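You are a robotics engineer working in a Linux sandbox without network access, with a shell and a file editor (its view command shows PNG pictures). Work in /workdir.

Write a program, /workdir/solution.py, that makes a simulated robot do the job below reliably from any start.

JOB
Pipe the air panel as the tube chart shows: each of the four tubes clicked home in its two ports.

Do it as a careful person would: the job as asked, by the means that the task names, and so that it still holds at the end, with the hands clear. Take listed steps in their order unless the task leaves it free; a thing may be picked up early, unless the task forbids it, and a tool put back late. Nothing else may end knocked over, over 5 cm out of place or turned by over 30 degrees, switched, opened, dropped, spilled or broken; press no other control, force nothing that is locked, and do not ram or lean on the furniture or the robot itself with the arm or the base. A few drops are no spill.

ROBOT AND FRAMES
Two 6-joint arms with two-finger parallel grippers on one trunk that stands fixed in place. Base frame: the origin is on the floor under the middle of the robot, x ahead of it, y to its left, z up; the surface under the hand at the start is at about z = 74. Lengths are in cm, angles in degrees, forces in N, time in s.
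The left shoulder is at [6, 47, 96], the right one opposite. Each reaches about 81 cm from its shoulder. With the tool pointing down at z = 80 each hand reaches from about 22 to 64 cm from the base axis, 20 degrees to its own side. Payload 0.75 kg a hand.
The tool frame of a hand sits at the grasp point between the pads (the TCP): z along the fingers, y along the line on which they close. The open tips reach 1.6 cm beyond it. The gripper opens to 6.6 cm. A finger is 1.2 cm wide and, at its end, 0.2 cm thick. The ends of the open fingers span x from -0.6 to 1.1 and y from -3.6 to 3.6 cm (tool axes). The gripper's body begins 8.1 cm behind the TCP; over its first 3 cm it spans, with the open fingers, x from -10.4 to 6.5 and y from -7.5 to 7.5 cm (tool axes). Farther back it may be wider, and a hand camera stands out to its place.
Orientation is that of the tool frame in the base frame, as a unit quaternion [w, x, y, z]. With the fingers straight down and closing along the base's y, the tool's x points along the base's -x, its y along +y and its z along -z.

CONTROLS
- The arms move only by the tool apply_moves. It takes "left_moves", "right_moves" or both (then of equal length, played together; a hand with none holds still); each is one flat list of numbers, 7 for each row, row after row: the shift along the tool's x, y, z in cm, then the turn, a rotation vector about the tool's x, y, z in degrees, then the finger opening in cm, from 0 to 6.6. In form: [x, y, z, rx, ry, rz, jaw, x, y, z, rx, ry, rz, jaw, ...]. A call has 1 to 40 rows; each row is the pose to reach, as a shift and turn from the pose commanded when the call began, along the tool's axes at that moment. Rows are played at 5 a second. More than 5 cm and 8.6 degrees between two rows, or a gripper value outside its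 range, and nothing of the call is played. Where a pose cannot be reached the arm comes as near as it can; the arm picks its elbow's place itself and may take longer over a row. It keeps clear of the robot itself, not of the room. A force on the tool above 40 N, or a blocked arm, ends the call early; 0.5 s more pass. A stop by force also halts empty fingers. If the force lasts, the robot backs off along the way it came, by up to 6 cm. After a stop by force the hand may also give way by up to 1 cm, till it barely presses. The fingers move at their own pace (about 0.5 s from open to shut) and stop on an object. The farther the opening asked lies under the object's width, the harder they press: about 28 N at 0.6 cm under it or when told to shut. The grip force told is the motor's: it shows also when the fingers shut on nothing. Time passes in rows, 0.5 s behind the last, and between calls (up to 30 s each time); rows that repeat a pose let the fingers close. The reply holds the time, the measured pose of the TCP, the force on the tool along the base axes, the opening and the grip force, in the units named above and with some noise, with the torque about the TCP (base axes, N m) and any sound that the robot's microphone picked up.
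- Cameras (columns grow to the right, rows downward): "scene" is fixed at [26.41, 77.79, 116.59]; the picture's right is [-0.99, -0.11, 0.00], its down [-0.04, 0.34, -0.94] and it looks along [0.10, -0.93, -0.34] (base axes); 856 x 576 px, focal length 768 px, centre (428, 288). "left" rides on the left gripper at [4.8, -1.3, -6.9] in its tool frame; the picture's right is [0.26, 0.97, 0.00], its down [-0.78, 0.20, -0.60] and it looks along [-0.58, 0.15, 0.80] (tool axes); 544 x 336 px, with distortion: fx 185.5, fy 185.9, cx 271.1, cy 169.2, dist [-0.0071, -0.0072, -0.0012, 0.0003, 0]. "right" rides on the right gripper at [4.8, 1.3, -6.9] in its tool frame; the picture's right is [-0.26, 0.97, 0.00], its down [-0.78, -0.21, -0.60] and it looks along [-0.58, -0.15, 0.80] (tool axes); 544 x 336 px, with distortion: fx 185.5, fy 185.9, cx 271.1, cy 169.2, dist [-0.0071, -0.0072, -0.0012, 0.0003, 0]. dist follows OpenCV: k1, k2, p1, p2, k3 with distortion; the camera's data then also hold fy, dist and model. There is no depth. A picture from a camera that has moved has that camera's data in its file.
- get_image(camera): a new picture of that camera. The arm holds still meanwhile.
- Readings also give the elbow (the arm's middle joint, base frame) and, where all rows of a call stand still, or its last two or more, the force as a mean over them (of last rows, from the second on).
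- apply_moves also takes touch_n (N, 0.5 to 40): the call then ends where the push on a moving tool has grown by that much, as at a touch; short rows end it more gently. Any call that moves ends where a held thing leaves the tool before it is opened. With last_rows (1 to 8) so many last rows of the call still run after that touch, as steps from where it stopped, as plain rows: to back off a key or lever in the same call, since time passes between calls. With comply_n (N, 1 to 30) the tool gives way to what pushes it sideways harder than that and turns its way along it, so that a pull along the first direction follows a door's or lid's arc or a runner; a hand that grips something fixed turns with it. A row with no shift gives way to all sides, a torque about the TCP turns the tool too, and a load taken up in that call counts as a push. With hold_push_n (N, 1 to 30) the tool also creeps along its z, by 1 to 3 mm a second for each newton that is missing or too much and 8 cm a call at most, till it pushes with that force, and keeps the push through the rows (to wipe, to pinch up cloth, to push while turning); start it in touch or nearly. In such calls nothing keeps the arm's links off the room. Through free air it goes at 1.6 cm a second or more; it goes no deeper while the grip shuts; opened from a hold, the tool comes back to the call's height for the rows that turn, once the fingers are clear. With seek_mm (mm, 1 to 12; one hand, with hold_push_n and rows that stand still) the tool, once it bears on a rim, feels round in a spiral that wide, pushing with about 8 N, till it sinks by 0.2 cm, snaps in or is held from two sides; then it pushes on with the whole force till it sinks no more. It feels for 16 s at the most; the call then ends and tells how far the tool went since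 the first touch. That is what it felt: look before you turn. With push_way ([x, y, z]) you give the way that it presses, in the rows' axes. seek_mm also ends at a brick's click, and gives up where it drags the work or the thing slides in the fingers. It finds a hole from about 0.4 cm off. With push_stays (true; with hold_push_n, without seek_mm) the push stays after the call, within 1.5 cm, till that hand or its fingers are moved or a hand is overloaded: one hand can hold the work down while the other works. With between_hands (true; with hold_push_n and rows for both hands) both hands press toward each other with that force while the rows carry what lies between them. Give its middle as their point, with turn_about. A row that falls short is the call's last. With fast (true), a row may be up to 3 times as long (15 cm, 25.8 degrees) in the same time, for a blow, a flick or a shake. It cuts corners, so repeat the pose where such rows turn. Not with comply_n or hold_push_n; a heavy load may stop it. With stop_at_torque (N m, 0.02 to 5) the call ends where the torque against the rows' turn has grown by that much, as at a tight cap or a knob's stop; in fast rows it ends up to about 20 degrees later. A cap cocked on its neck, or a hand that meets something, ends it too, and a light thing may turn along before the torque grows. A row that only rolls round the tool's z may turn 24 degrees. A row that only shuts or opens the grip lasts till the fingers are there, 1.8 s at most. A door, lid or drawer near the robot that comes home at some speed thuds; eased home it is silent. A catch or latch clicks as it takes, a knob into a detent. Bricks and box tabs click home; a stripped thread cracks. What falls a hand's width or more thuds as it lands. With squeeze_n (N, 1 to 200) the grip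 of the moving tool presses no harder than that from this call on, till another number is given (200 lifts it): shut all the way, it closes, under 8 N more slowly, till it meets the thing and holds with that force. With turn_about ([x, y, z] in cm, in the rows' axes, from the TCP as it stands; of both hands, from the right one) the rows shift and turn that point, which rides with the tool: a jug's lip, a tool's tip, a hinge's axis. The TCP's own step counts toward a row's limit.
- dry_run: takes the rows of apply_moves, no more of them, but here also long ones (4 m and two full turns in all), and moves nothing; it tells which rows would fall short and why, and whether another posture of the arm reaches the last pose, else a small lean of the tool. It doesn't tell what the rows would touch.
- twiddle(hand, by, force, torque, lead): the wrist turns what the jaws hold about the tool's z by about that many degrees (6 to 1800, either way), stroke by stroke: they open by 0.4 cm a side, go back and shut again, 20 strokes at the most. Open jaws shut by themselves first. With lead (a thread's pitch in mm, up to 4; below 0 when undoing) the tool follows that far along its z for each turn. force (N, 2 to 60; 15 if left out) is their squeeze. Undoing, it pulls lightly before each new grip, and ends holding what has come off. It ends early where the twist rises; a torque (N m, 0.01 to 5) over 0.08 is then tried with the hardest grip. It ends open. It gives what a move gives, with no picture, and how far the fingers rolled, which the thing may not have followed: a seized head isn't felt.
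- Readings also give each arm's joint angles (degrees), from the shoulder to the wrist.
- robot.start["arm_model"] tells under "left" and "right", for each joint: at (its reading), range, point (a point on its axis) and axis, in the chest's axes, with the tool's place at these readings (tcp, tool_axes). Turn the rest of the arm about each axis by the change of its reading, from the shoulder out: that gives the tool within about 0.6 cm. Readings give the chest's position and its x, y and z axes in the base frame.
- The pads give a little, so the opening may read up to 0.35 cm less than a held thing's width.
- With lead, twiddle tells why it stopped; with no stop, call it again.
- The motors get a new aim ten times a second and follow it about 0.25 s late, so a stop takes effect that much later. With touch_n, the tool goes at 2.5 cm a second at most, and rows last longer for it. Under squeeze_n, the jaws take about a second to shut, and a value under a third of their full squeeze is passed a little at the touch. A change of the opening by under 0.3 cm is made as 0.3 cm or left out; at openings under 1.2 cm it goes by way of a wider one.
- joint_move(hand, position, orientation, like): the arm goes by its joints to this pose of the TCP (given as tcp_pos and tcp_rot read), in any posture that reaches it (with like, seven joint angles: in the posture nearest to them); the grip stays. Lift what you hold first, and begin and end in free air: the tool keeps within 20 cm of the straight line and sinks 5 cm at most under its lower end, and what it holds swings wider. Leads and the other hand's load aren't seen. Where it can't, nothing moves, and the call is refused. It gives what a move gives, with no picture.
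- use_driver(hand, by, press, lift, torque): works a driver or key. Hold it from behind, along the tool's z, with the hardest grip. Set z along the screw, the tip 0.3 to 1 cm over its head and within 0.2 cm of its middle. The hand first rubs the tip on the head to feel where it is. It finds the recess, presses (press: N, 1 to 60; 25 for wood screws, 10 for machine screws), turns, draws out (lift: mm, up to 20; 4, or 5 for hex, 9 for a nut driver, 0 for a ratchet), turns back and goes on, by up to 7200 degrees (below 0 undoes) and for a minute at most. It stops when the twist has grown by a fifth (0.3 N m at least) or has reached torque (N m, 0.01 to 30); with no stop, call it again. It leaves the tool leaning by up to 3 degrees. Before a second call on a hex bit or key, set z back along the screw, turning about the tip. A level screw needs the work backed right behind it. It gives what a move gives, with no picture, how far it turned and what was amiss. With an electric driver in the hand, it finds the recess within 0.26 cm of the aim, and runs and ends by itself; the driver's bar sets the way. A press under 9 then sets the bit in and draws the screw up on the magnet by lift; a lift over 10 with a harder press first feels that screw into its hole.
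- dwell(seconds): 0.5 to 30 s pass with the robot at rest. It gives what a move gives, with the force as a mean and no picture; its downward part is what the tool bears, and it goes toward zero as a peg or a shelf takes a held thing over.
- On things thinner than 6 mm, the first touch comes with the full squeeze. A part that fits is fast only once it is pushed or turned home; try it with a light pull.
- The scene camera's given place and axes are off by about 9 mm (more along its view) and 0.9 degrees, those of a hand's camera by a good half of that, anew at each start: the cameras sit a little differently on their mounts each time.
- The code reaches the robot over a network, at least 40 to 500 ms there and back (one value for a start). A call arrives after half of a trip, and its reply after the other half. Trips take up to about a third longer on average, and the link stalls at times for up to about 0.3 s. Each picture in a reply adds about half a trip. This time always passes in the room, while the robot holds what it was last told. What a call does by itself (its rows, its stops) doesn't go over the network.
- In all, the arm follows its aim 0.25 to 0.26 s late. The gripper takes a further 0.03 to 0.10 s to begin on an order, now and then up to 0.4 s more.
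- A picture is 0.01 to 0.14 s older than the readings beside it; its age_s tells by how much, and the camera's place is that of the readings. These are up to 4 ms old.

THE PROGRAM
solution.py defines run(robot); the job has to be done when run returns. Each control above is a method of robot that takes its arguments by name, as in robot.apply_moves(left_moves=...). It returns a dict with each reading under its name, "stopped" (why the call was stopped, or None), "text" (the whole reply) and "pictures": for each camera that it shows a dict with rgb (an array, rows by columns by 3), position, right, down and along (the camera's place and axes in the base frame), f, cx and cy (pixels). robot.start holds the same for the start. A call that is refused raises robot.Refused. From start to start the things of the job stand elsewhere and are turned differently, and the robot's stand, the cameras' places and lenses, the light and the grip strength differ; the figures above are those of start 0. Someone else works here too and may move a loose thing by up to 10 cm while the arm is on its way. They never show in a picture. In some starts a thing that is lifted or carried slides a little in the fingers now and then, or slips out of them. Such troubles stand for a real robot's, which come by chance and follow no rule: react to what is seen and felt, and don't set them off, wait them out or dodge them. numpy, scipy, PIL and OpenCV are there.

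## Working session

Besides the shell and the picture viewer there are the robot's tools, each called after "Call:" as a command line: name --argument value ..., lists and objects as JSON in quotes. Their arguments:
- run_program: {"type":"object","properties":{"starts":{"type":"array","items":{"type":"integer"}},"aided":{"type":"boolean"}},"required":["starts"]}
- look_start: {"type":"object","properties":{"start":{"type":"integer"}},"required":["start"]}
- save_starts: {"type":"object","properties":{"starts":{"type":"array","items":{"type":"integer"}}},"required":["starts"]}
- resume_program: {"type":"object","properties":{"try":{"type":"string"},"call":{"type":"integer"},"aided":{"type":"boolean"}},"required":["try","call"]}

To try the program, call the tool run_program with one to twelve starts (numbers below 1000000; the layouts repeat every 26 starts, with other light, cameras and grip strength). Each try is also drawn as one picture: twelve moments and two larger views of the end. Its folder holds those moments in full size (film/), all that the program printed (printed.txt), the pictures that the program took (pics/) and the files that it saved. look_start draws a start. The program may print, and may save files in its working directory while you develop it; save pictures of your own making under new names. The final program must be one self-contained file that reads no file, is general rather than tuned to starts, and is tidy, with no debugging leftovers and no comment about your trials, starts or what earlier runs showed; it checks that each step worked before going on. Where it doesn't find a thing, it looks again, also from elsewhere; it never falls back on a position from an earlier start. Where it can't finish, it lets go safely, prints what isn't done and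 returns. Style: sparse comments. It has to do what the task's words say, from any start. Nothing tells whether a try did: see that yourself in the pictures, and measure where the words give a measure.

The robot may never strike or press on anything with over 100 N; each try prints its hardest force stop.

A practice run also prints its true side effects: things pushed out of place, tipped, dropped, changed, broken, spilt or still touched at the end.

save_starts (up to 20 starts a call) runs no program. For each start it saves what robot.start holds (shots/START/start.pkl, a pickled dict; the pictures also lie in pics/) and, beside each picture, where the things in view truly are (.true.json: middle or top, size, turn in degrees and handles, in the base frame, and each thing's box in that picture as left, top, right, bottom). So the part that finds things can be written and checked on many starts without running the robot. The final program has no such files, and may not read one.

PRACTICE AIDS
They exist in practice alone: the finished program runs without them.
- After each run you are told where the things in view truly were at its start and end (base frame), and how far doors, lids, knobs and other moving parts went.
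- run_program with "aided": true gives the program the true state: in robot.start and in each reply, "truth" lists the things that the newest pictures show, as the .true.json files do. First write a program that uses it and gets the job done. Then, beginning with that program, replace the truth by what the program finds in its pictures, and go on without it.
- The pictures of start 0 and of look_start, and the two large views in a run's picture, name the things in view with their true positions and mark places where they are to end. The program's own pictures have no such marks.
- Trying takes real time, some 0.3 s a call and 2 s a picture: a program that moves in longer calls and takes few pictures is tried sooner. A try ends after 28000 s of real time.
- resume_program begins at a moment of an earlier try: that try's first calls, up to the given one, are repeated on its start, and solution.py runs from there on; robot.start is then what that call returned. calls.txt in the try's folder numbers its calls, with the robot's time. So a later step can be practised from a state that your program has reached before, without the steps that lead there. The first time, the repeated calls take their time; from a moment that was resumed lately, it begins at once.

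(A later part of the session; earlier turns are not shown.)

```bash
cd /workdir && cat src/e_arm.py src/f_room.py
```

```text
def finger(opening, side):
    """Corners of a finger's outer part, in the tool frame."""
    y = opening / 2
    return np.array([[x, side * (y + d), 1.64] for x in (-0.16, 0.82) for d in (0, 0.18)]
                    + [[x, side * (y + d), -3.0] for x in (-1.81, 1.76) for d in (0.45, 2.18)])


def finger_root(opening, side):
    y = opening / 2
    return np.array([[x, side * (y + d), z] for x, z, ds in ((-1.8, -3, (0.45, 2.2)), (1.8, -3, (0.45, 2.2)), (-3.1, -6.5, (0.6, 3.3)),
                                                             (2.5, -4.4, (0.55, 2.9)), (2.9, -5.4, (0.6, 3.2)), (2.4, -6.5, (0.6, 3.3))) for d in ds])


class Arm:
    """One arm: its kinematics, its moves, and where its tool truly is (p, R)."""
    JOINTS = [0, 1, 3, 4, 5, 6]
    STIFFNESS = np.array([150.0, 250, 235, 55, 80, 15])

    def __init__(self, robot, side):
        self.robot, self.side = robot, side
        start = robot.start
        model = start['arm_model'][side]
        self.sign = 1 if side == 'right' else -1
        points = np.array(model['point']) @ np.array(start['chest axes']) + start['chest position']
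        self.shoulder = points[1]
        self.upper = np.linalg.norm(points[3] - points[1])
        self.fore = np.linalg.norm(points[5] - points[3])
        self.hand = np.linalg.norm(np.subtract(model['tcp'], model['point'][5]))
        arm = points[3] - points[1]
        self.kink = np.degrees(np.arctan2(arm @ heading(self.sign * model['at'][0]), arm[2])) - model['at'][1]
        self.limits = np.array(model['range'])[self.JOINTS]
        self.error = np.zeros(9)
        self.spread = np.diag(np.r_[np.radians([0.6, 0.8, 1.2, 2.5, 2.5, 3.0]), 0.6, 0.6, 0.6] ** 2)
        # Middle and half width of the band, in degrees, within which friction holds each of the three big joints.
        self.band = np.array([[0, 0.35], [-0.5, 0.8], [0.2, 0.45]])
        self.band_spread = np.tile(np.diag([0.35, 0.12]) ** 2, (3, 1, 1))
        self.load, self.snapped, self.pops, self.held, self.aim_known = np.zeros(6), False, 0, None, True
        self.snags = []
        self.q = np.array(start[side + '_joint angles'])[self.JOINTS]
        self.read(start)
        self.aim, self.jaw = (self.read_p, self.read_R), OPEN
        self.mount = None

    def forward(self, q):
        """Tool place, tool axes, and the joints' points and axes."""
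        s = self.sign
        a = np.radians(q * [s, 1, 1, s, 1, s])
        Y = np.eye(3)[1]
        R1 = rot(UP * a[0])
        elbow = self.shoulder + R1 @ rot(Y * (a[1] + np.radians(self.kink))) @ UP * self.upper
        R3 = R1 @ rot(Y * (a[1] + a[2]))
        wrist = elbow + R3[:, 2] * self.fore
        R4 = R3 @ rot(UP * a[3])
        R = R4 @ rot(Y * a[4]) @ rot(UP * a[5])
        points = np.array([self.shoulder, self.shoulder, elbow, wrist, wrist, wrist])
        axes = np.array([s * UP, R1[:, 1], R1[:, 1], s * R3[:, 2], R4[:, 1], s * R[:, 2]])
        return wrist + self.hand * R[:, 2], R, points, axes

    def inverse(self, p, R):
        """Joint angles with the wrist bent as at the start, or None out of reach."""
        d = p - self.hand * R[:, 2] - self.shoulder
        span, u, f = np.linalg.norm(d), self.upper, self.fore
        if not 15 < span < u + f:
            return None
        turn = np.arctan2(d[1], d[0])
        slope = np.arctan2(np.hypot(d[0], d[1]), d[2])
        upper = slope - np.arccos((u * u + span * span - f * f) / (2 * u * span))
        fore = slope + np.arccos((f * f + span * span - u * u) / (2 * f * span))
        W = (rot(UP * turn) @ rot([0, fore, 0])).T @ R
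        wrist = [np.arctan2(W[1, 2], W[0, 2]), np.arccos(np.clip(W[2, 2], -1, 1)), np.arctan2(W[2, 1], -W[2, 0])]
        q2 = np.degrees(upper) - self.kink
        s = self.sign
        return np.array([s * np.degrees(turn), q2, np.degrees(fore) - q2, *np.degrees(wrist) * [s, 1, s]])

    def slack(self, q):
        """Degrees to the nearest joint limit or to a straight elbow or wrist."""
        if q is None:
            return -90.0
        return min(np.min(q - self.limits[:, 0]), np.min(self.limits[:, 1] - q), (q[2] - self.kink - 10) / 2, q[4] - 10)

    def lever(self, q, point):
        """Shift and turn of a point on the tool for each part of the arm's error."""
        _, _, points, axes = self.forward(q)
        return np.block([[np.cross(axes, point - points).T, np.eye(3)], [axes.T, np.zeros((3, 3))]])

    def read(self, reply):
        q = np.array(reply[self.side + '_joint angles'])[self.JOINTS]
        travel = np.abs(q - self.q)
        travel = np.minimum(travel + 0.3 * travel.max(), 50)
        self.spread += np.diag(np.r_[np.radians([0.04, 0.05, 0.06, 0.2, 0.2, 0.2]) ** 2 * (travel + 0.3), [2e-4 * travel.max()] * 3])
        self.band_spread[:, 0, 0] += 0.002 * (travel.max() + 1)
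        heard = ' '.join(line for line in reply['text'].split('\n') if line.startswith('heard'))
        self.snapped |= 'snap' in heard
        self.pops += heard.count('pop')
        self.q = q
        self.read_p = np.array(reply[self.side + '_tcp_pos'], float)
        self.read_R = Rotation.from_quat(np.roll(reply[self.side + '_tcp_rot'], -1)).as_matrix()
        self.opening = reply[self.side + '_opening']
        self.force = np.array(reply[self.side + '_ft_force'])  # DEV
        self.strained = np.linalg.norm(reply[self.side + '_ft_force']) > 18 or any(word in str(reply.get('stopped')) for word in ('force', 'blocked'))
        self.settle()

    def settle(self):
        e = self.lever(self.q, self.read_p) @ self.error
        self.p, self.R = self.read_p + e[:3], rot(e[3:]) @ self.read_R

    def as_read(self, p, R):
        """The reading at which the tool truly has this pose."""
        q = self.inverse(p, R)
        e = self.lever(self.q if q is None else q, p) @ self.error
        return p - e[:3], rot(-e[3:]) @ R

    def reach(self, p, R):
        return self.inverse(*self.as_read(p, R))

    def at(self, point):
        return self.p + self.R @ point

    def rows(self, poses):
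        p0, R0 = self.aim
        rows = [np.r_[R0.T @ (p - p0), np.degrees(rotvec(R0.T @ R)), self.jaw] for p, R in poses]
        return {self.side + '_moves': np.concatenate(rows).tolist()}

    def can(self, poses):
        """Whether the robot finds these poses in reach and clear of itself."""
        try:
            return 'fall short' not in self.robot.dry_run(**self.rows(poses[::-1][::len(poses) // 40 + 1][::-1]))['text']
        except self.robot.Refused:
            return True

    def play(self, poses, load=np.zeros(6)):
        """Commands these poses, given as readings, row by row; the last one includes this load. Tells whether all were played."""
        poses = [pose for start, end in zip([self.aim] + poses, poses) for pose in line(start, end, 4.5) or [end]]
        for first in range(0, len(poses), 40):
            chunk = poses[first:first + 40]
            try:
                reply = self.robot.apply_moves(**self.rows(chunk))
            except self.robot.Refused as refusal:
                raise Trouble(str(refusal))
            self.read(reply)
            if extra(reply): note('   ', extra(reply))  # DEV
            self.aim, self.load = chunk[-1], load
            why = reply['stopped'] or 'out of reach' * ('out of reach' in reply['text'])
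            if why:
                self.aim, self.load = (self.read_p, self.read_R), np.zeros(6)
                # A tube that slides through loosely shut fingers stops a move, too.
                if 'left the tool' in why and self.held is None:
                    return False
                self.aim_known = False
                raise Trouble(why)
        return True

    def go(self, poses):
        """A move through free air. If the hand gets caught, it minds the place and goes back a little on the way it came."""
        way = [self.aim] + poses
        try:
            self.play(poses)
        except Trouble:
            if not self.strained:
                raise
        if poses and self.strained:
            gaps = np.linalg.norm([p - self.read_p for p, _ in way], axis=1)
            k = max(gaps.argmin(), 1)
            self.snags += [p for p, _ in way[k:k + 3]]
            self.play([way[k - 1]] + [way[i] for i in itertools.takewhile(lambda i: gaps[i] < 9, range(k - 2, -1, -1))])
            raise Trouble('the hand got caught')

    def restate_aim(self):
        """After a move that fell short, tells the robot anew which pose it is to hold."""
        p, R = self.aim
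        try:
            reply = self.robot.joint_move(hand=self.side, position=p.tolist(), like=np.insert(self.q, 2, 0).tolist(),
                                          orientation=np.roll(Rotation.from_matrix(R).as_quat(), 1).tolist())
        except self.robot.Refused:
            note('restate refused')
            return
        self.read(reply)
        note('restate', extra(reply), self.read_p - p)
        self.aim_known = not reply['stopped']

    def drive(self, turn, load):
        """Turns the joints by these angles, making up for their friction, and then commands the load beyond."""
        q, now = self.inverse(self.read_p, self.read_R), self.inverse(*self.aim)
        if q is None or now is None:
            raise Trouble('out of reach')
        side = np.clip(np.where(np.abs(turn) > 0.06, turn, turn + load)[:3] / 0.06, -1, 1)
        edge = np.r_[q[:3] + self.band[:, 0] + side * self.band[:, 1], (now - self.load)[3:]]
        if self.slack(edge + turn + load) < -4:
            raise Trouble('out of reach')
        start = edge + self.load * load.any()
        n = 4 + int(max(np.abs(turn).max() / 2, np.abs(edge - now).max()))
        path = [now + t * (start - now) for t in (0.6, 0.9)]
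        path += list(path[-1] + (1 - np.linspace(1, 0, n + 1)[1:, None] ** 2) * (start + turn - path[-1]))
        path += [path[-1] + t * (edge + load - start) for t in ((0.5, 0.85, 1, 1) if load.any() else (0,))]
        free = self.play([self.forward(joints)[:2] for joints in path], load) and not load.any()
        reached = self.inverse(self.read_p, self.read_R)
        for j in np.flatnonzero((np.abs(side) == 1) & (free and reached is not None)):
            h, spread = np.array([1, side[j]]), self.band_spread[j]
            gain = spread @ h / (h @ spread @ h + 0.1 ** 2)
            self.band[j] += gain * np.clip(path[-1][j] - reached[j] - h @ self.band[j], -0.8, 0.8)
            self.band_spread[j] = spread - np.outer(gain, h @ spread)

    def steer(self, p, R):
        """A short move to a true pose."""
        q, goal = self.inverse(self.read_p, self.read_R), self.reach(p, R)
        if q is None or self.slack(goal) < -3:
            raise Trouble('out of reach')
        self.drive(goal - q, np.zeros(6))

    def creep(self, point, goal, press=0.0):
        """Takes a point of the tool to a goal close by with the big joints alone; it presses down there with this force."""
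        lever = self.lever(self.q, self.at(point))[:3, :6]
        turn = np.r_[np.linalg.solve(lever[:, :3], goal - self.at(point)), 0, 0, 0]
        self.drive(np.degrees(turn), np.degrees(lever[2] * -0.01 * press / self.STIFFNESS))

    def grip(self, jaw, rows=2):
        self.jaw = jaw
        self.play([self.aim] * rows, self.load)

    def holds(self):
        """What the shut fingers are on, by their opening."""
        return None if self.jaw or not 0.2 < self.opening < 1.6 else 'plug' if self.opening > 1.1 else 'tube'

    def release(self):
        """Eases off any push and opens the fingers."""
        self.held = None
        if self.load.any():
            self.creep(np.zeros(3), self.p, 1.0)
        self.grip(GAPE)

    def picture(self):
        """A view from the hand's camera, placed by the best knowledge of the arm."""
        return self.place(View(self.robot.get_image(camera=self.side)['pictures'][self.side]))

    def place(self, view):
        view.p, view.R = self.p + self.R @ self.mount[0], self.R @ self.mount[1]
        view.hidden = self.finger_mask(self.in_tool(view), (-1, 1))
        return view

    def finger_mask(self, local, sides):
        mask = np.zeros(local.light.shape, np.uint8)
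        for side in sides:
            for corners in (finger(self.opening, side), finger_root(self.opening, side)):
                cv2.fillConvexPoly(mask, cv2.convexHull(np.round(local.project(corners) * 4).astype(np.int32)), 1, shift=2)
        return mask.astype(np.float32)

    def in_tool(self, view):
        local = copy.copy(view)
        local.p, local.R = self.R.T @ (view.p - self.p), self.R.T @ view.R
        return local

    def on_held(self, view):
        """A view in the tool frame, with what may hide a held plug masked."""
        local = self.in_tool(view)
        local.hidden = self.finger_mask(local, (np.sign(local.p[1]),) if abs(local.p[1]) > 0.7 else ())
        return local

    def calibrate(self, view, rng):
        """Finds the camera's true place on the hand from the fingers' outlines, if the picture shows them well."""
        told = self.in_tool(view)
        fingers = [finger(self.opening, side) for side in (-1, 1)]
        X, n = (np.vstack(part) for part in zip(*(told.outline(corners, 6.0) for corners in fingers)))
        X, n = X[X[:, 2] > -2.4], n[X[:, 2] > -2.4]
        shade = cv2.GaussianBlur(np.log(view.rgb.max(2) + 20), (0, 0), 1.5)
        shifts = rng.normal(size=(12000, 3)) * 0.7
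        px = told.pixel((X - told.p - shifts[:, None]) @ told.R)
        score = np.clip(sample(shade, px + 4 * n) - sample(shade, px - 4 * n), -0.5, 0.5).mean(1)
        fits = [self.fit_mount(told, fingers, np.r_[shift, 0, 0, 0]) for shift in shifts[np.argsort(-score)[:6]]]
        e, share = max(fits, key=lambda fit: fit[1])
        self.share = share, e, [f[1] for f in fits]  # DEV
        if share > 0.6:
            self.mount = told.p + e[:3], rot(e[3:]) @ told.R

    @staticmethod
    def fit_mount(told, fingers, e):
        """The camera's error, refined from e, and the share of the fingers' outlines that then lies on edges."""
        prior = firmness(0.4, 0.35)
        for reach in (8, 5, 4, 3, 3):
            local, rows, offsets, count = told.moved(e), [], [], 0
            for corners in fingers:
                X, n = local.outline(corners, 3.0)
                X, n = X[X[:, 2] > -2.4], n[X[:, 2] > -2.4]
                offset, before, behind = find_edges(255 - told.light, local.project(X), n, reach)
                ok = (before > 160) & (255 - behind > 1.4 * (255 - before) + 10)
                g = local.slopes(X, n)
                rows.append(np.hstack([-g, np.cross(g, X - local.p)])[ok])
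                offsets.append(offset[ok])
                count += len(X)
            A, d, step = np.vstack(rows), np.concatenate(offsets), np.zeros(6)
            for _ in range(5):
                w = 0.5 / (1 + ((d - A @ step) / (0.3 * reach)) ** 2) ** 2
                step = np.linalg.solve(A.T @ (A * w[:, None]) + prior, A.T @ (w * d) - prior @ e)
            e = e + step
        return e, np.sum(np.abs(d - A @ step) < 0.9) / count

    def register(self, view, panel, rng, searches=1):
        """Corrects the arm's error by the panel in the picture. Tells how many edge points bore that out."""
        H = self.lever(self.q, view.p)
        cov = H @ self.spread @ H.T + np.linalg.inv(firmness(0.03, 0.1))
        e, info, good = max((panel.register(view, 1.5 * cov, rng) for _ in range(searches)), key=lambda fit: fit[2])
        self.good = good  # DEV
        if good < 30:
            return 0
        weight = np.linalg.inv(1.5 * cov)
        gain = 1.5 * self.spread @ H.T @ weight
        left = np.linalg.inv(info + weight)
        self.error = self.error + gain @ e
        self.spread = self.spread + gain @ (left / 1.5 - cov) @ gain.T
        self.settle()
        self.place(view)
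        return good


def prism(outline, half_width, step=1.5):
    """Points all over a body with this x-z outline."""
    corners = np.array(outline, float)
    ring = np.vstack([np.linspace(a, b, int(np.linalg.norm(b - a) / step) + 1, endpoint=False)
                      for a, b in zip(corners, np.roll(corners, -1, 0))])
    return np.array([[x, y, z] for y in np.linspace(-half_width, half_width, int(2 * half_width / step) + 2) for x, z in ring])


HAND_BODY = np.vstack([prism([(-10.6, -9.5), (-11.8, -11.7), (-8.0, -13.7), (-3.5, -13.5), (-3.5, -11.5), (-6.8, -11.3)], 2.1),
                       prism([(-2.6, -8.1), (1.2, -8.1), (2.4, -9.8), (-3.3, -9.8)], 6.5),
                       prism([(-3.3, -11), (2, -11), (2.3, -23), (-2.6, -23)], 2.8, 2.5)])
HAND_CAMERA = prism([(5.3, -6.9), (6.4, -8.3), (5.1, -9.3), (3.9, -7.9)], 0.9, 1.0)


def hand_points(arm, opening):
    """Points on the hand in the tool frame, and the margin that each should keep."""
    fingers = []
    for side in (-1, 1):
        corners = finger(opening, side)
        fingers += [corners[:4] + t * (corners[4:] - corners[:4]) for t in (0, 0.15, 0.3, 0.5, 0.75)] + [finger_root(opening, side)]
    points = np.vstack([*fingers, HAND_BODY, HAND_CAMERA + [0, 1.5 * arm.sign, 0]])
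    return points, np.minimum(0.08 * np.linalg.norm(points[:, [0, 2]] - [-0.16, 1.64], axis=1), 1.5)


def box_distance(P, x0, x1, y0, y1, top):
    d = np.stack([np.maximum(x0 - P[..., 0], P[..., 0] - x1), np.maximum(y0 - P[..., 1], P[..., 1] - y1), P[..., 2] - top], -1)
    return np.linalg.norm(np.maximum(d, 0), axis=-1) + np.minimum(d.max(-1), 0)


def clearance(panel, X, spare=None):
    """Distance from points to the bench and all that stands on it, but for the port that is spared."""
    P = panel.local(X)
    boxes = [(*PLATE, PLATE_TOP), (-1.6, 0.3, -12.0, -9.0, 77.0), (6.9, 8.9, -22.0, -17.0, 77.0),
             (-25, 30, -90, -39, 76.5), (-1, 7, -48, -40.5, 84), (-22, 9, 34, 62, 78)] + [(*b, BLOCK_TOP) for b in BLOCKS]
    d = [P[..., 2] - TABLE, np.maximum((13.5 + 0.5 * (P[..., 2] - TABLE) - P[..., 0]) * 0.89, np.abs(P[..., 1] + 14) - 42)]
    d += [box_distance(P, *box) for box in boxes]
    for name, (x, y) in PORTS.items():
        if name != spare:
            d.append(box_distance(P, x - 0.7, x + 0.7, y - 0.7, y + 0.7, MOUTH + 3.0 * (name in panel.filled)))
    return np.min(d, 0)


def grip_point(slant, bite):
    """Where the middle of a plug's body lies in the tool frame, its stem slanted from the fingers' line."""
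    s, c = np.sin(np.radians(slant)), np.cos(np.radians(slant))
    return (0.82 * s + 1.64 * c - 0.7) * np.array([s, 0, c]) + (0.16 * c + 1.64 * s - bite) * np.array([-c, 0, s])


def grip_pose(plug, slant, side, bite):
    """The tool's pose on a plug; the fingers' tips pass its axis by the bite, towards this side."""
    s, c = np.sin(np.radians(slant)), np.cos(np.radians(slant))
    d = unit(side - (side @ plug.a) * plug.a)
    x, z = s * plug.a - c * d, c * plug.a + s * d
    R = np.column_stack([x, np.cross(z, x), z])
    return plug.c - R @ grip_point(slant, bite), R


def approach(slant):
    """The way, in the tool frame, on which the hand comes to a plug: across it and along the camera's sight."""
    return unit([-np.cos(np.radians(slant)) - 0.58, 0, np.sin(np.radians(slant)) + 0.8])


def upright_pose(held, azimuth, tip):
    """The tool's pose that puts a held plug's tip there, stem down."""
    y = unit(np.eye(3)[1] - held.a[1] * held.a)
    side = np.cross(UP, heading(azimuth))
    R = np.column_stack([np.cross(side, -UP), side, -UP]) @ np.array([np.cross(y, held.a), y, held.a])
    return tip - R @ held.at(TIP), R


def arch(first, second):
    """Points on the bow that a tube makes between its plugs, and in the opening under it."""
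    t = np.linspace(0, 1, 21)[:, None]
    a, b = first.at(-BODY_HALF), second.at(-BODY_HALF)
    for h in range(2, 24):
        bow = (1 - t) ** 2 * (a + 2 * t * a - 3 * t * h * first.a) + t ** 2 * (3 * b - 2 * t * b - 3 * (1 - t) * h * second.a)
        if np.linalg.norm(np.diff(bow, axis=0), axis=1).sum() > TUBE_LENGTH - 0.5:
            break
    return np.vstack([bow + k * (a + t * (b - a) - bow) for k in np.linspace(0, 1, 7)])


def line(start, end, step=3.0):
    turn = rotvec(end[1] @ start[1].T)
    n = int(np.ceil(max(np.linalg.norm(end[0] - start[0]) / step, np.degrees(np.linalg.norm(turn)) / 6) - 0.01))
    return [(start[0] + (end[0] - start[0]) * t, rot(turn * t) @ start[1]) for t in np.arange(1, n + 1) / max(n, 1)]


def route(arm, stops):
    """Readings that lead through these true poses on straight lines, while the wrist turns joint by joint; none out of reach."""
    poses, a = [arm.aim], arm.aim[0]
    qa = arm.q if arm.inverse(*arm.aim) is None else arm.inverse(*arm.aim)
    for stop in stops:
        b, R = arm.as_read(*stop)
        qb = arm.inverse(b, R)
        if arm.slack(qb) < 0:
            if stop is stops[-1]:
                return []
            continue
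        n = int(max(np.linalg.norm(b - a) / 3, np.abs(qb - qa).max() / 6) + 0.9)
        for t in np.arange(1, n + 1) / n:
            swing, turned = arm.forward(qa + t * (qb - qa))[:2]
            straight = a + t * (b - a)
            swing[2] = max(swing[2], straight[2])
            options = [straight + k * (swing - straight) for k in np.linspace(0, 1, 6)]
            poses.append((next((p for p in options if arm.slack(arm.inverse(p, turned)) > 0.5), swing), turned))
        a, qa = b, qb
    return [pose for start, end in zip(poses, poses[1:]) for pose in line(start, end, 3.5)] + poses[-1:]
```

```bash
cd /workdir && cat src/g_find.py src/h_plan.py
```

```text
def thick_spots(view, mask):
    """Pixels at which a colour is too thick to be a tube on the table."""
    solid = cv2.morphologyEx((mask > 0.5).astype(np.uint8), cv2.MORPH_CLOSE, np.ones((2, 2), np.uint8))
    width = cv2.GaussianBlur(cv2.distanceTransform(solid, cv2.DIST_L2, 5), (0, 0), 1.0)
    px = np.argwhere((width >= ndimage.maximum_filter(width, 5)) & (width > 1.3))[:, ::-1].astype(float)
    radius = BODY_R * view.f[0] / np.maximum(view.depth(view.on_level(px, TABLE + BODY_R)), 3)
    spots = []
    for i in np.argsort(-sample(width, px) / radius):
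        if sample(width, px[i]) > 0.5 * radius[i] and all(np.linalg.norm(px[i] - s) > 1.2 * radius[i] for s in spots):
            spots.append(px[i])
    return np.reshape(spots[:40], (-1, 2))


def likeness(view, mask, c, a):
    """Up to 1: how much the picture shows a body at each c, with the tube behind it and no colour ahead."""
    ray = unit(c - view.p)
    side = unit(np.cross(a, ray))
    ahead = np.cross(ray, side)
    slope = np.abs(np.sum(a * ray, 1, keepdims=True))
    half = BODY_HALF * np.sqrt(1 - slope ** 2) + BODY_R * slope

    def seen(*places):
        X = np.array([c + (k * half + gap) * ahead + s * y * side for k, gap, y in places for s in (-1, 1)])
        return sample(mask, view.project(X))

    body = seen((0, 0, 0.52), (0.6, 0, 0.5), (-0.6, 0, 0.48), (0.8, 0, 0.2), (-0.8, 0, 0.2)).mean(0)
    flank = seen((0, 0, 1.1), (0.6, 0, 1.1), (-0.6, 0, 1.1), (-1, -0.5, 0.75)).mean(0)
    front = seen((1, 0.4, 0.15), (1, 0.4, 0.5), (1, 1.0, 0.15)).mean(0)
    tail = (seen((-1, -0.45, 0.12)).max(0) + seen((-1, -1.1, 0.18)).max(0)) / 2
    return body - 0.8 * flank - 0.7 * front - 0.3 * (1 - tail)


def in_field(panel, colour, X):
    """Whether a loose plug of this colour can be at these places; the red service box stands to the left of the mat."""
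    P = panel.local(X)
    inside = (X[:, 0] > 15) & (P[:, 1] > -38) & (P[:, 1] < (31 if colour == 'red' else 42)) & (X[:, 2] < 95)
    for name in panel.ports(colour, True):
        inside &= np.linalg.norm(X - panel.port(name, HOME + 3), axis=1) < 29
    return inside & (clearance(panel, X) > 0.1)


def find_plugs(panel, views, colour, rng, misled):
    """The loose plugs of a colour that the pictures show, the clearest first. Places that misled before count less."""
    masks = []
    for view in views:
        mask = view.share(colour).copy()
        for name in PORTS:
            if colour in ('blue', panel.filled.get(name)) and view.depth(panel.port(name)) > 3:
                top = MOUTH + 2.7 * (panel.filled.get(name) == colour)
                view.paint(mask, cylinder(panel.port(name, COLLAR_FOOT - 0.1), panel.port(name, top + 0.1), 0.95), 0)
        masks.append(mask)
    rays = [view.ray(thick_spots(view, mask)) for view, mask in zip(views, masks)]
    places = [view.p + d * (TABLE + BODY_R - view.p[2]) / np.minimum(d[:, 2:], -0.01) for view, d in zip(views, rays)]
    for i, j in itertools.combinations(range(len(views)), 2):
        a, b, base = rays[i][:, None], rays[j][None], views[j].p - views[i].p
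        n = np.cross(a, b)
        s, t = (np.sum(np.cross(base, d) * n, -1, keepdims=True) / np.maximum(np.sum(n * n, -1, keepdims=True), 1e-6) for d in (b, a))
        first, second = views[i].p + s * a, views[j].p + t * b
        meet = (np.linalg.norm(first - second, axis=-1) < 1.0) & (first[..., 2] > TABLE + 1.1) & (np.minimum(s, t)[..., 0] > 6)
        places.append((first + second)[meet] / 2)
    places = np.vstack(places)
    places = places[in_field(panel, colour, places)]

    def score(c, a, sight):
        lowest = np.minimum(c[:, 2] - BODY_HALF * np.abs(a[:, 2]) - BODY_R * np.hypot(a[:, 0], a[:, 1]), c[:, 2] + TIP * a[:, 2] - STEM_R)
        total = -0.8 * np.maximum(TABLE - 0.15 - lowest, 0) - 0.25 * np.maximum(np.abs(a[:, 2]), a[:, 2] * 2) - 0.15 * np.clip(lowest - TABLE, 0, 1)
        total -= 0.15 * sum(np.linalg.norm(c - plug.c, axis=1) < 1.5 for plug in misled if plug.colour == colour)
        for view, mask, shown in zip(views, masks, sight):
            if shown:
                total = total + np.maximum(likeness(view, mask, c, a) - 0.3, -0.12)
        return total

    ways = np.array([heading(h) * np.cos(t) + UP * np.sin(t) for t in np.radians([0, -30, -60, 30]) for h in range(0, 360, 15)])
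    found = []
    for place in places:
        sight = [panel.in_sight(view, place[None] + 0.4 * UP)[0] for view in views]
        c, a = np.tile(place, (len(ways), 1)), ways
        for spread in (1.0, 0.6, 0.3, 0):
            values = score(c, a, sight)
            k = values.argmax()
            if values[k] < -0.1 or not spread:
                break
            c = np.vstack([c[k], c[k] + spread * rng.normal(size=(150, 3)) * [0.4, 0.4, 0.2 if len(views) > 1 else 0.1]])
            a = unit(np.vstack([a[k], a[k] + spread * rng.normal(size=(150, 3)) * 0.25]))
        found.append((c[k:k + 1], a[k:k + 1], sight))
    plugs = []
    while found and len(plugs) < 2:
        values = [score(*f)[0] for f in found]
        c, a, _ = found.pop(int(np.argmax(values)))
        if max(values) < 0.22:
            break
        plugs.append(Plug(colour, c[0], a[0]))
        plugs[-1].cover = max(values)
        for view, mask in zip(views, masks):
            if view.depth(c[0]) > 3:
                view.paint(mask, plugs[-1].body(), 0)
    return [settled(panel, plug) for plug in plugs]


def settled(panel, plug):
    """A plug that is nearly level and nearly down lies flat."""
    rest = plug.c[2] - clearance(panel, plug.c) + BODY_R
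    if rest < PLATE_TOP + BODY_R + 0.01 and abs(plug.a[2]) + (plug.c[2] - rest) / 1.2 < 0.28:
        plug.c[2], plug.a = max(rest, TABLE + BODY_R), unit(plug.a * [1, 1, 0])
    return plug


def find_again(plug, view, rng, spread):
    """The plug as one close picture shows it, or None. Such a picture tells little of its pitch, which is kept."""
    ray, mask = unit(plug.c - view.p), view.share(plug.colour)
    normal = UP if plug.a[2] == 0 else ray
    c, a = plug.c, plug.a
    for scale, count in ((spread, 3000), (0.25, 300)):
        shifts = scale * rng.normal(size=(count, 3))
        cs = c + shifts - 0.8 * np.outer(shifts @ normal, normal)
        axes = rot(np.outer(rng.normal(size=count), normal) * min(0.4 * scale, 0.25)) @ a
        values = likeness(view, mask, cs, axes) - 0.05 * np.linalg.norm(cs - plug.c, axis=1) - 0.003 * angle(axes, plug.a)
        c, a = cs[values.argmax()], axes[values.argmax()]
    prior, pitch = firmness(1.0, 15), unit(np.cross(a, normal))
    prior[:3, :3] += np.outer(normal, normal) / 0.35 ** 2
    prior[3:, 3:] += np.outer(pitch, pitch) / np.radians(1.0) ** 2
    fit = Plug(plug.colour, c - (c - plug.c) @ normal * normal, a).fitted([view], prior, (6, 4, 3, 2, 2))
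    if plug.a[2] == 0:
        fit.a = unit(fit.a * [1, 1, 0])
    return fit if fit.cover > 0.35 else None




def covers(panel, views):
    """For each pair (under, over): in how many pictures the one tube's run is broken by the other."""
    votes = collections.Counter()
    for view, under in itertools.product(views, CHART):
        count, labels, stats, _ = cv2.connectedComponentsWithStats((view.share(under) * (1 - view.hidden) > 0.5).astype(np.uint8))
        pieces = [np.argwhere(labels == k)[:, ::-1] for k in range(1, count) if stats[k, cv2.CC_STAT_AREA] >= 15]
        found = set()
        for a, b in itertools.combinations(pieces, 2):
            gaps, nearest = cKDTree(a).query(b)
            bridge = np.linspace(a[nearest[gaps.argmin()]], b[gaps.argmin()], 14)
            X = panel.local(view.on_level(bridge, TABLE + 0.5))
            if np.linalg.norm(X[0] - X[-1]) < 7 and X[:, 0].max() < PLATE[0] + 1.5 and np.abs(X[:, 1]).max() < 29:
                found |= {over for over in CHART if over != under and sample(view.share(over), bridge).mean() > 0.3}
        votes.update((under, over) for over in found)
    return votes
SLANTS, ROLLS = (52, 60, 68, 76), (0, -15, 15, -30, 30, -50, 50, -75, 75, -105, 105, -140, 140)
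# How far from its port a half-piped tube ends, the length between a tube's plugs, and the height at which a tube hangs free.
TAIL, SPAN, HANG = 19.5, 31.5, 109.0
GOES_BEFORE = {'red': (), 'green': ('red',), 'blue': ('red',), 'yellow': ('red', 'blue')}
# With no port the plug is only laid elsewhere; it may then be held by its tube, so far back.
Plan = collections.namedtuple('Plan', 'cost arm plug slant side port back')


def in_grip(colour, slant):
    return Plug(colour, grip_point(slant, BITE), [np.sin(np.radians(slant)), 0, np.cos(np.radians(slant))])


def trail(axis):
    """1 or -1 if the tube of a plug that points this way lies to its right or left, else 0."""
    return int(np.round(axis[1]))


class Planner:
    """Weighs the ways to take a plug and to stand it in a port; the lower the cost, the safer the way."""

    def __init__(self, panel, arms, eye):
        self.panel, self.arms, self.eye = panel, arms, eye
        self.shapes = {arm: hand_points(arm, GAPE) for arm in arms}
        self.failures, self.used = [], []
        self.update([], {})

    def update(self, views, loose):
        """Takes in a survey: its pictures, and the loose plugs of each colour."""
        self.views, self.places, self.bows = views, {}, {}
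        for colour in CHART:
            self.bend(colour, loose.get(colour, ()))

    def bend(self, colour, loose=()):
        """Reckons the bow of a tube that stands in a port."""
        ends = [self.panel.seated(name, colour) for name in self.panel.ports(colour, True)]
        if ends:
            self.bows[colour] = arch(*[*ends, *loose, *ends][:2])

    def tubes(self, colour=None, free=None, own=None):
        """The standing tubes. That of this colour counts only away from the plug that is to be free, or as given."""
        bows = [bow for c, bow in self.bows.items() if c != colour]
        own = self.bows.get(colour) if own is None else own
        if free is not None and own is not None:
            bows.append(own[np.linalg.norm((own - free.c) * [1, 1, 0.3], axis=1) > 5])
        return cKDTree(np.vstack([np.zeros((1, 3))] + bows))

    def hazards(self, arm, poses, tubes, spare=None):
        """For each pose: the hand's least gap beyond its margins, and the cost of all that it comes too near."""
        points, margin = self.shapes[arm]
        X = np.array([p + points @ R.T for p, R in poses])
        tips = points[:, 2] > 0.5
        gap = (clearance(self.panel, X + 0.5 * tips[:, None] * UP, spare) - np.where(tips, 0.1, margin)).min(1)
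        tangle = np.maximum(2.2 - tubes.query(X, distance_upper_bound=3)[0], 0).sum(1)
        stand = np.maximum(np.minimum(19 - X[..., 0], 89 - X[..., 2]), 0).max(1)
        return gap, 4 * np.maximum(0.3 - gap, 0) + 0.1 * tangle + 1.5 * stand

    def pose_cost(self, arm, p, R, back, tubes, spare=None):
        slack = arm.slack(arm.reach(p - 0.5 * UP, R))
        slack = min(slack, arm.slack(arm.reach(p + back, R))) if slack > 3 else slack
        if slack <= 3:
            return np.inf
        gap, cost = self.hazards(arm, [(p, R)], tubes, spare)
        return np.inf if gap[0] < -0.2 else 8 / slack + cost[0]

    def allows(self, arm, p, R, spare=None):
        """Whether a pose near a planned one will still do."""
        return arm.slack(arm.reach(p, R)) > 0.5 and self.hazards(arm, [(p + 0.4 * UP, R)], self.tubes(), spare)[0][0] > -0.7

    def path_cost(self, arm, poses, tubes):
        gap, cost = self.hazards(arm, poses, tubes)
        cost += 0.03 + 10 * np.maximum(-0.5 - gap, 0)
        for snag in arm.snags:
            cost += 3 * np.maximum(4 - np.linalg.norm([p - snag for p, _ in poses], axis=1), 0)
        if arm.held:
            X = np.array([[p + R @ arm.held.at(t) for t in (-BODY_HALF, TIP)] for p, R in poses])
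            cost += 3 * np.maximum(1.2 - np.minimum(clearance(self.panel, X), tubes.query(X)[0]), 0).max(1)
            for name in self.panel.ports(arm.held.colour, True):
                cost += 2 * np.maximum(np.linalg.norm(X[:, 0] - self.panel.port(name, HOME + 3), axis=1) - 22, 0)
        return cost.sum()

    def bite(self, plug, slant, side, most=BITE):
        """How far the fingers' tips can pass the plug's axis."""
        p, R = grip_pose(plug, slant, side, most)
        tips = np.vstack([finger(GAPE - 0.5, s)[:4] for s in (-1, 1)])
        return most + min(clearance(self.panel, p + tips @ R.T).min() - 0.05, 0)

    def grips(self, arm, plug, slants, rolls, tubes):
        """(cost, slant, side) for each way in which the arm can take the plug."""
        down = unit(plug.a[2] * plug.a - UP + [1e-3, 0, 0])
        for roll, slant in itertools.product(rolls, slants):
            side = rot(plug.a * np.radians(roll)) @ down
            bite = self.bite(plug, slant, side)
            if bite > 0.38:
                p, R = grip_pose(plug, slant, side, bite)
                cost = self.pose_cost(arm, p, R, -6 * R @ approach(slant), tubes)
                if cost < np.inf:
                    yield cost + 5 * (BITE - bite) + abs(roll) / 50 + abs(slant - SLANTS[0]) / 20, slant, side

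    def place(self, arm, held, port, trails=0, second=False):
        """The cost of the best azimuth at which to stand a held plug in a port, and that azimuth.

        A hand that comes round to the side on which a loose tube trails sweeps it behind the panel.
        One that reaches over the tube's other port gets caught in its bow."""
        other, = set(CHART[held.colour]) - {port}
        mouth, here, best = self.panel.port(port), self.panel.seated(port, held.colour), (np.inf, None)
        begun = other in self.panel.filled
        tubes = self.tubes(held.colour, here, arch(self.panel.seated(other, held.colour), here)) if begun else self.tubes(held.colour)
        for azimuth in range(-110, 111, 5):
            p, R = upright_pose(held, azimuth, mouth - UP)
            cost = self.pose_cost(arm, p, R, 6 * UP - 4 * heading(azimuth), tubes, port)
            if cost < best[0]:
                cost += np.clip((angle(heading(azimuth), (self.eye - mouth) * [1, 1, 0]) - 85) / 10, 0, 2.5)
                cost += 0.1 * max(32 - arm.reach(p, R)[4], 0) + (abs(azimuth) / 90) ** 2
                if begun or second:
                    cost += max(55 - angle(heading(azimuth), mouth - self.panel.port(other)), 0) / 3
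                else:
                    cost += max(trails * azimuth - 30, 0) / 12
                best = min(best, (cost, azimuth), key=lambda way: way[0])
        return best

    def place_cost(self, arm, colour, slant, port, trails=0, second=False):
        key = arm, slant, port, trails, second
        if key not in self.places:
            self.places[key] = self.place(arm, in_grip(colour, slant), port, trails, second)[0]
        return self.places[key]

    def prospect(self, plug, port, second=False):
        """What it would cost to take a plug from this place to the port."""
        tubes = self.tubes(plug.colour)
        return min([10] + [cost + self.place_cost(arm, plug.colour, slant, port, second=second) for arm in self.arms
                           for cost, slant, _ in self.grips(arm, plug, SLANTS[:3], (0, -30, 30), tubes)])

    def crowding(self, plug):
        """The cost of other tubes that lie on the plug or where the fingers go."""
        side = unit(np.cross(UP, plug.a))
        X = np.array([plug.at(t) + y * side + z * UP for t in (-0.6, 0, 0.6, 1.2) for y, z in
                      ((-1.6, -0.4), (-1.1, -0.4), (0, 0.8), (1.1, -0.4), (1.6, -0.4))])
        others = [np.max([sample(view.share(c), view.project(X)) for c in CHART if c != plug.colour], 0)[view.shows(X)]
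                  for view in self.views]
        return 15 * min((seen.mean() for seen in others if len(seen) > 15), default=0)

    def setbacks(self, arm, plug, slant, side):
        return sum(1 + (past.arm is arm) * (1.5 + (past.slant == slant) + (past.side @ side > 0.98)) for past in self.failures
                   if past.plug.colour == plug.colour and np.linalg.norm(past.plug.c - plug.c) < 3)

    def tail_cost(self, tail, first, second):
        """What the second plug will cost once the tube stands in the first port: it comes to lean on its stem."""
        foot = self.panel.port(first, TABLE + 1.5)
        way = rot(UP * -0.15 * trail(tail.a)) @ unit((tail.c - foot) * [1, 1, 0])
        return np.mean([self.prospect(Plug(tail.colour, foot + TAIL * rot(UP * turn / 4) @ way, rot(UP * turn) @ way - 0.5 * UP), second, True)
                        for turn in (-0.6, 0, 0.6)])

    def direct(self, plugs):
        """The ways to seat one of these plugs, which are of one tube."""
        plans = []
        for plug in plugs:
            ports, tubes = self.panel.ports(plug.colour, False), self.tubes(plug.colour, plug)
            grips = [(arm, *grip) for arm in self.arms for grip in self.grips(arm, plug, SLANTS, ROLLS, tubes)]
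            for port in ports if grips else ():
                base = self.crowding(plug) + 2 * max(0.8 - plug.cover, 0)
                for other in set(ports) - {port}:
                    base += 1.5 * (PORTS[port][0] > 0) + min([7] + [self.tail_cost(t, port, other) for t in plugs if t is not plug])
                    base -= min([8] + [self.place_cost(arm, plug.colour, SLANTS[0], other, second=True) for arm in self.arms])
                plans += [Plan(base + cost + self.place_cost(arm, plug.colour, slant, port, trail(plug.a))
                               + self.setbacks(arm, plug, slant, side), arm, plug, slant, side, port, 0) for arm, cost, slant, side in grips]
        return [plan for plan in plans if plan.cost < np.inf]

    def lanes(self, colour):
        """(cost, plug) for the places at which a loose tube, straight behind that plug, is out of the others' way."""
        grid = self.panel.world(np.mgrid[-32:4:0.5, -36:30:0.5, 0:1].reshape(3, -1).T + (TABLE + 0.4) * UP)
        middles = self.panel.world(np.mgrid[-28:-6:1.5, -21:22:3, 0:1].reshape(3, -1).T + (TABLE + BODY_R) * UP)
        ways = np.array([heading(h) for h in range(50, 131, 10)])
        X = (middles[:, None, None] + ways[:, None] * np.linspace(-0.5, 0.5, 22)[:, None] * SPAN).reshape(-1, 22, 3)
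        P = self.panel.local(X)
        cost = np.maximum(27 - X[..., 0], 0).max(1) ** 2 / 4 + np.maximum(P[..., 0] + 8, 0).max(1) ** 2 / 2
        cost += np.maximum(np.abs(P[..., 1] + 1) - 26, 0).max(1)
        for other in set(CHART) - {colour}:
            seen = np.max([sample(view.share(other), view.project(grid)) * view.shows(grid) for view in self.views], 0) > 0.5
            if seen.any():
                gap = cKDTree(grid[seen]).query(X)[0]
                cost += (8 if other in GOES_BEFORE[colour] else 2) * np.clip((3 - gap.min(1)) / 2.2, 0, 1)
                cost += 1.5 * np.clip((3.5 - gap[:, [0, -1]]) / 2, 0, 1).sum(1)
        found, (first, second) = [], CHART[colour]
        for k in np.argsort(cost)[:30]:
            a, b = (Plug(colour, X[k, i], X[k, i] - X[k, 10]) for i in (0, -1))
            ease = min(min(self.prospect(plug, first), self.prospect(plug, second)) for plug in (a, b))
            found += [(cost[k] + ease / 2, a), (cost[k] + ease / 2, b)]
        return found

    def spots(self, colour):
        """(cost, plug) for the places at which the loose end of a half-piped tube can lie."""
        centre, free = self.panel.port(*self.panel.ports(colour, True), TABLE + BODY_R), self.panel.ports(colour, False)[0]
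        targets = [(Plug(colour, centre + TAIL * heading(bearing), heading(bearing + turn)), abs(turn) / 25)
                   for bearing in range(110, 251, 10) for turn in (-25, 0, 25)]
        return [(cost + self.crowding(t) + self.prospect(t, free), t) for t, cost in targets if clearance(self.panel, t.c + 4 * UP) > 3.6]

    def rest(self, arm, held, start):
        """The cost of the best place on the table at which to lay a held plug, and the tool's stops on the way down to it."""
        colour, best = held.colour, (np.inf, None)
        hangs = not self.panel.ports(colour, True)
        if colour not in self.places:
            self.places[colour] = sorted((self.lanes if hangs else self.spots)(colour), key=lambda place: place[0])
        tubes, level = self.tubes(colour), max(held.slant(), SLANTS[0])
        level = level if hangs else max(level, min(held.slant() + 30, 88))
        for slant, (cost, target) in itertools.product(sorted({level, min(level, SLANTS[-1])}, reverse=True), self.places[colour]):
            cost += 3 * (slant < level)
            if cost < best[0]:
                R = grip_pose(target, slant, -UP, BITE)[1]
                p = target.c + 0.4 * UP - R @ held.c
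                p[2] = max(p[2], TABLE + STEM_R + 0.4 - R[2] @ held.at(TIP))
                descent = ((20, HANG - 3 - p[2]), (19, 25), (9, 15), (3, 7)) if hangs else ()
                stops = [(p - back * target.a + rise * UP, R) for back, rise in (*descent, (0, 2.5))]
                cost += self.pose_cost(arm, p, R, 6 * UP, tubes) + np.linalg.norm(p - start) / 60
                cost += sum(2 for c in self.used if np.linalg.norm(c - p) < 4)
                if cost < best[0] and all(arm.slack(arm.reach(*stop)) > 2 for stop in stops):
                    best = (cost, stops)
        return best

    def relays(self, plugs):
        """The ways to lay one of these plugs where it is easier to take."""
        plans = []
        holds = [(0, slant) for slant in (52, 65, 78, 90, 105)] + [(3.5, 40), (3.5, 58), (3.5, 76), (5.5, 40), (5.5, 58)]
        for arm, plug, (back, slant) in itertools.product(self.arms, plugs, holds):
            handle = plug.moved(-back)
            grips = list(self.grips(arm, handle, [slant], ROLLS, self.tubes(plug.colour, handle)))
            if grips:
                base = (back > 0) * 4 + back / 3 + self.crowding(handle) + self.rest(arm, in_grip(plug.colour, slant).moved(back), plug.c)[0]
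                plans += [Plan(base + cost + self.setbacks(arm, plug, slant, side), arm, plug, slant, side, None, back) for cost, _, side in grips]
        return [plan for plan in plans if plan.cost < np.inf]


def next_spot(tries, azimuth, spread):
    """Where, beside the port's reckoned middle, the hole most likely is; tries are (place, whether the tip was caught there)."""
    u, v = (g.ravel() for g in np.meshgrid(np.linspace(-0.5, 0.5, 21), np.linspace(-0.25, 0.25, 11)))
    spots = np.outer(u, heading(azimuth)) + np.outer(v, heading(azimuth + 90))

    def catch(X):
        return np.exp(-(np.linalg.norm((spots[:, None] - X)[..., :2], axis=-1) / 0.16) ** 3)

    chance = (1 + (u / spread) ** 2 / 4 + (v / 0.07) ** 2 / 4) ** -3
    for place, caught in tries:
        chance *= 0.2 + catch(place)[:, 0] if caught else 1 - 0.6 * catch(place)[:, 0]
    return spots[np.argmax(chance @ catch(spots))]
```

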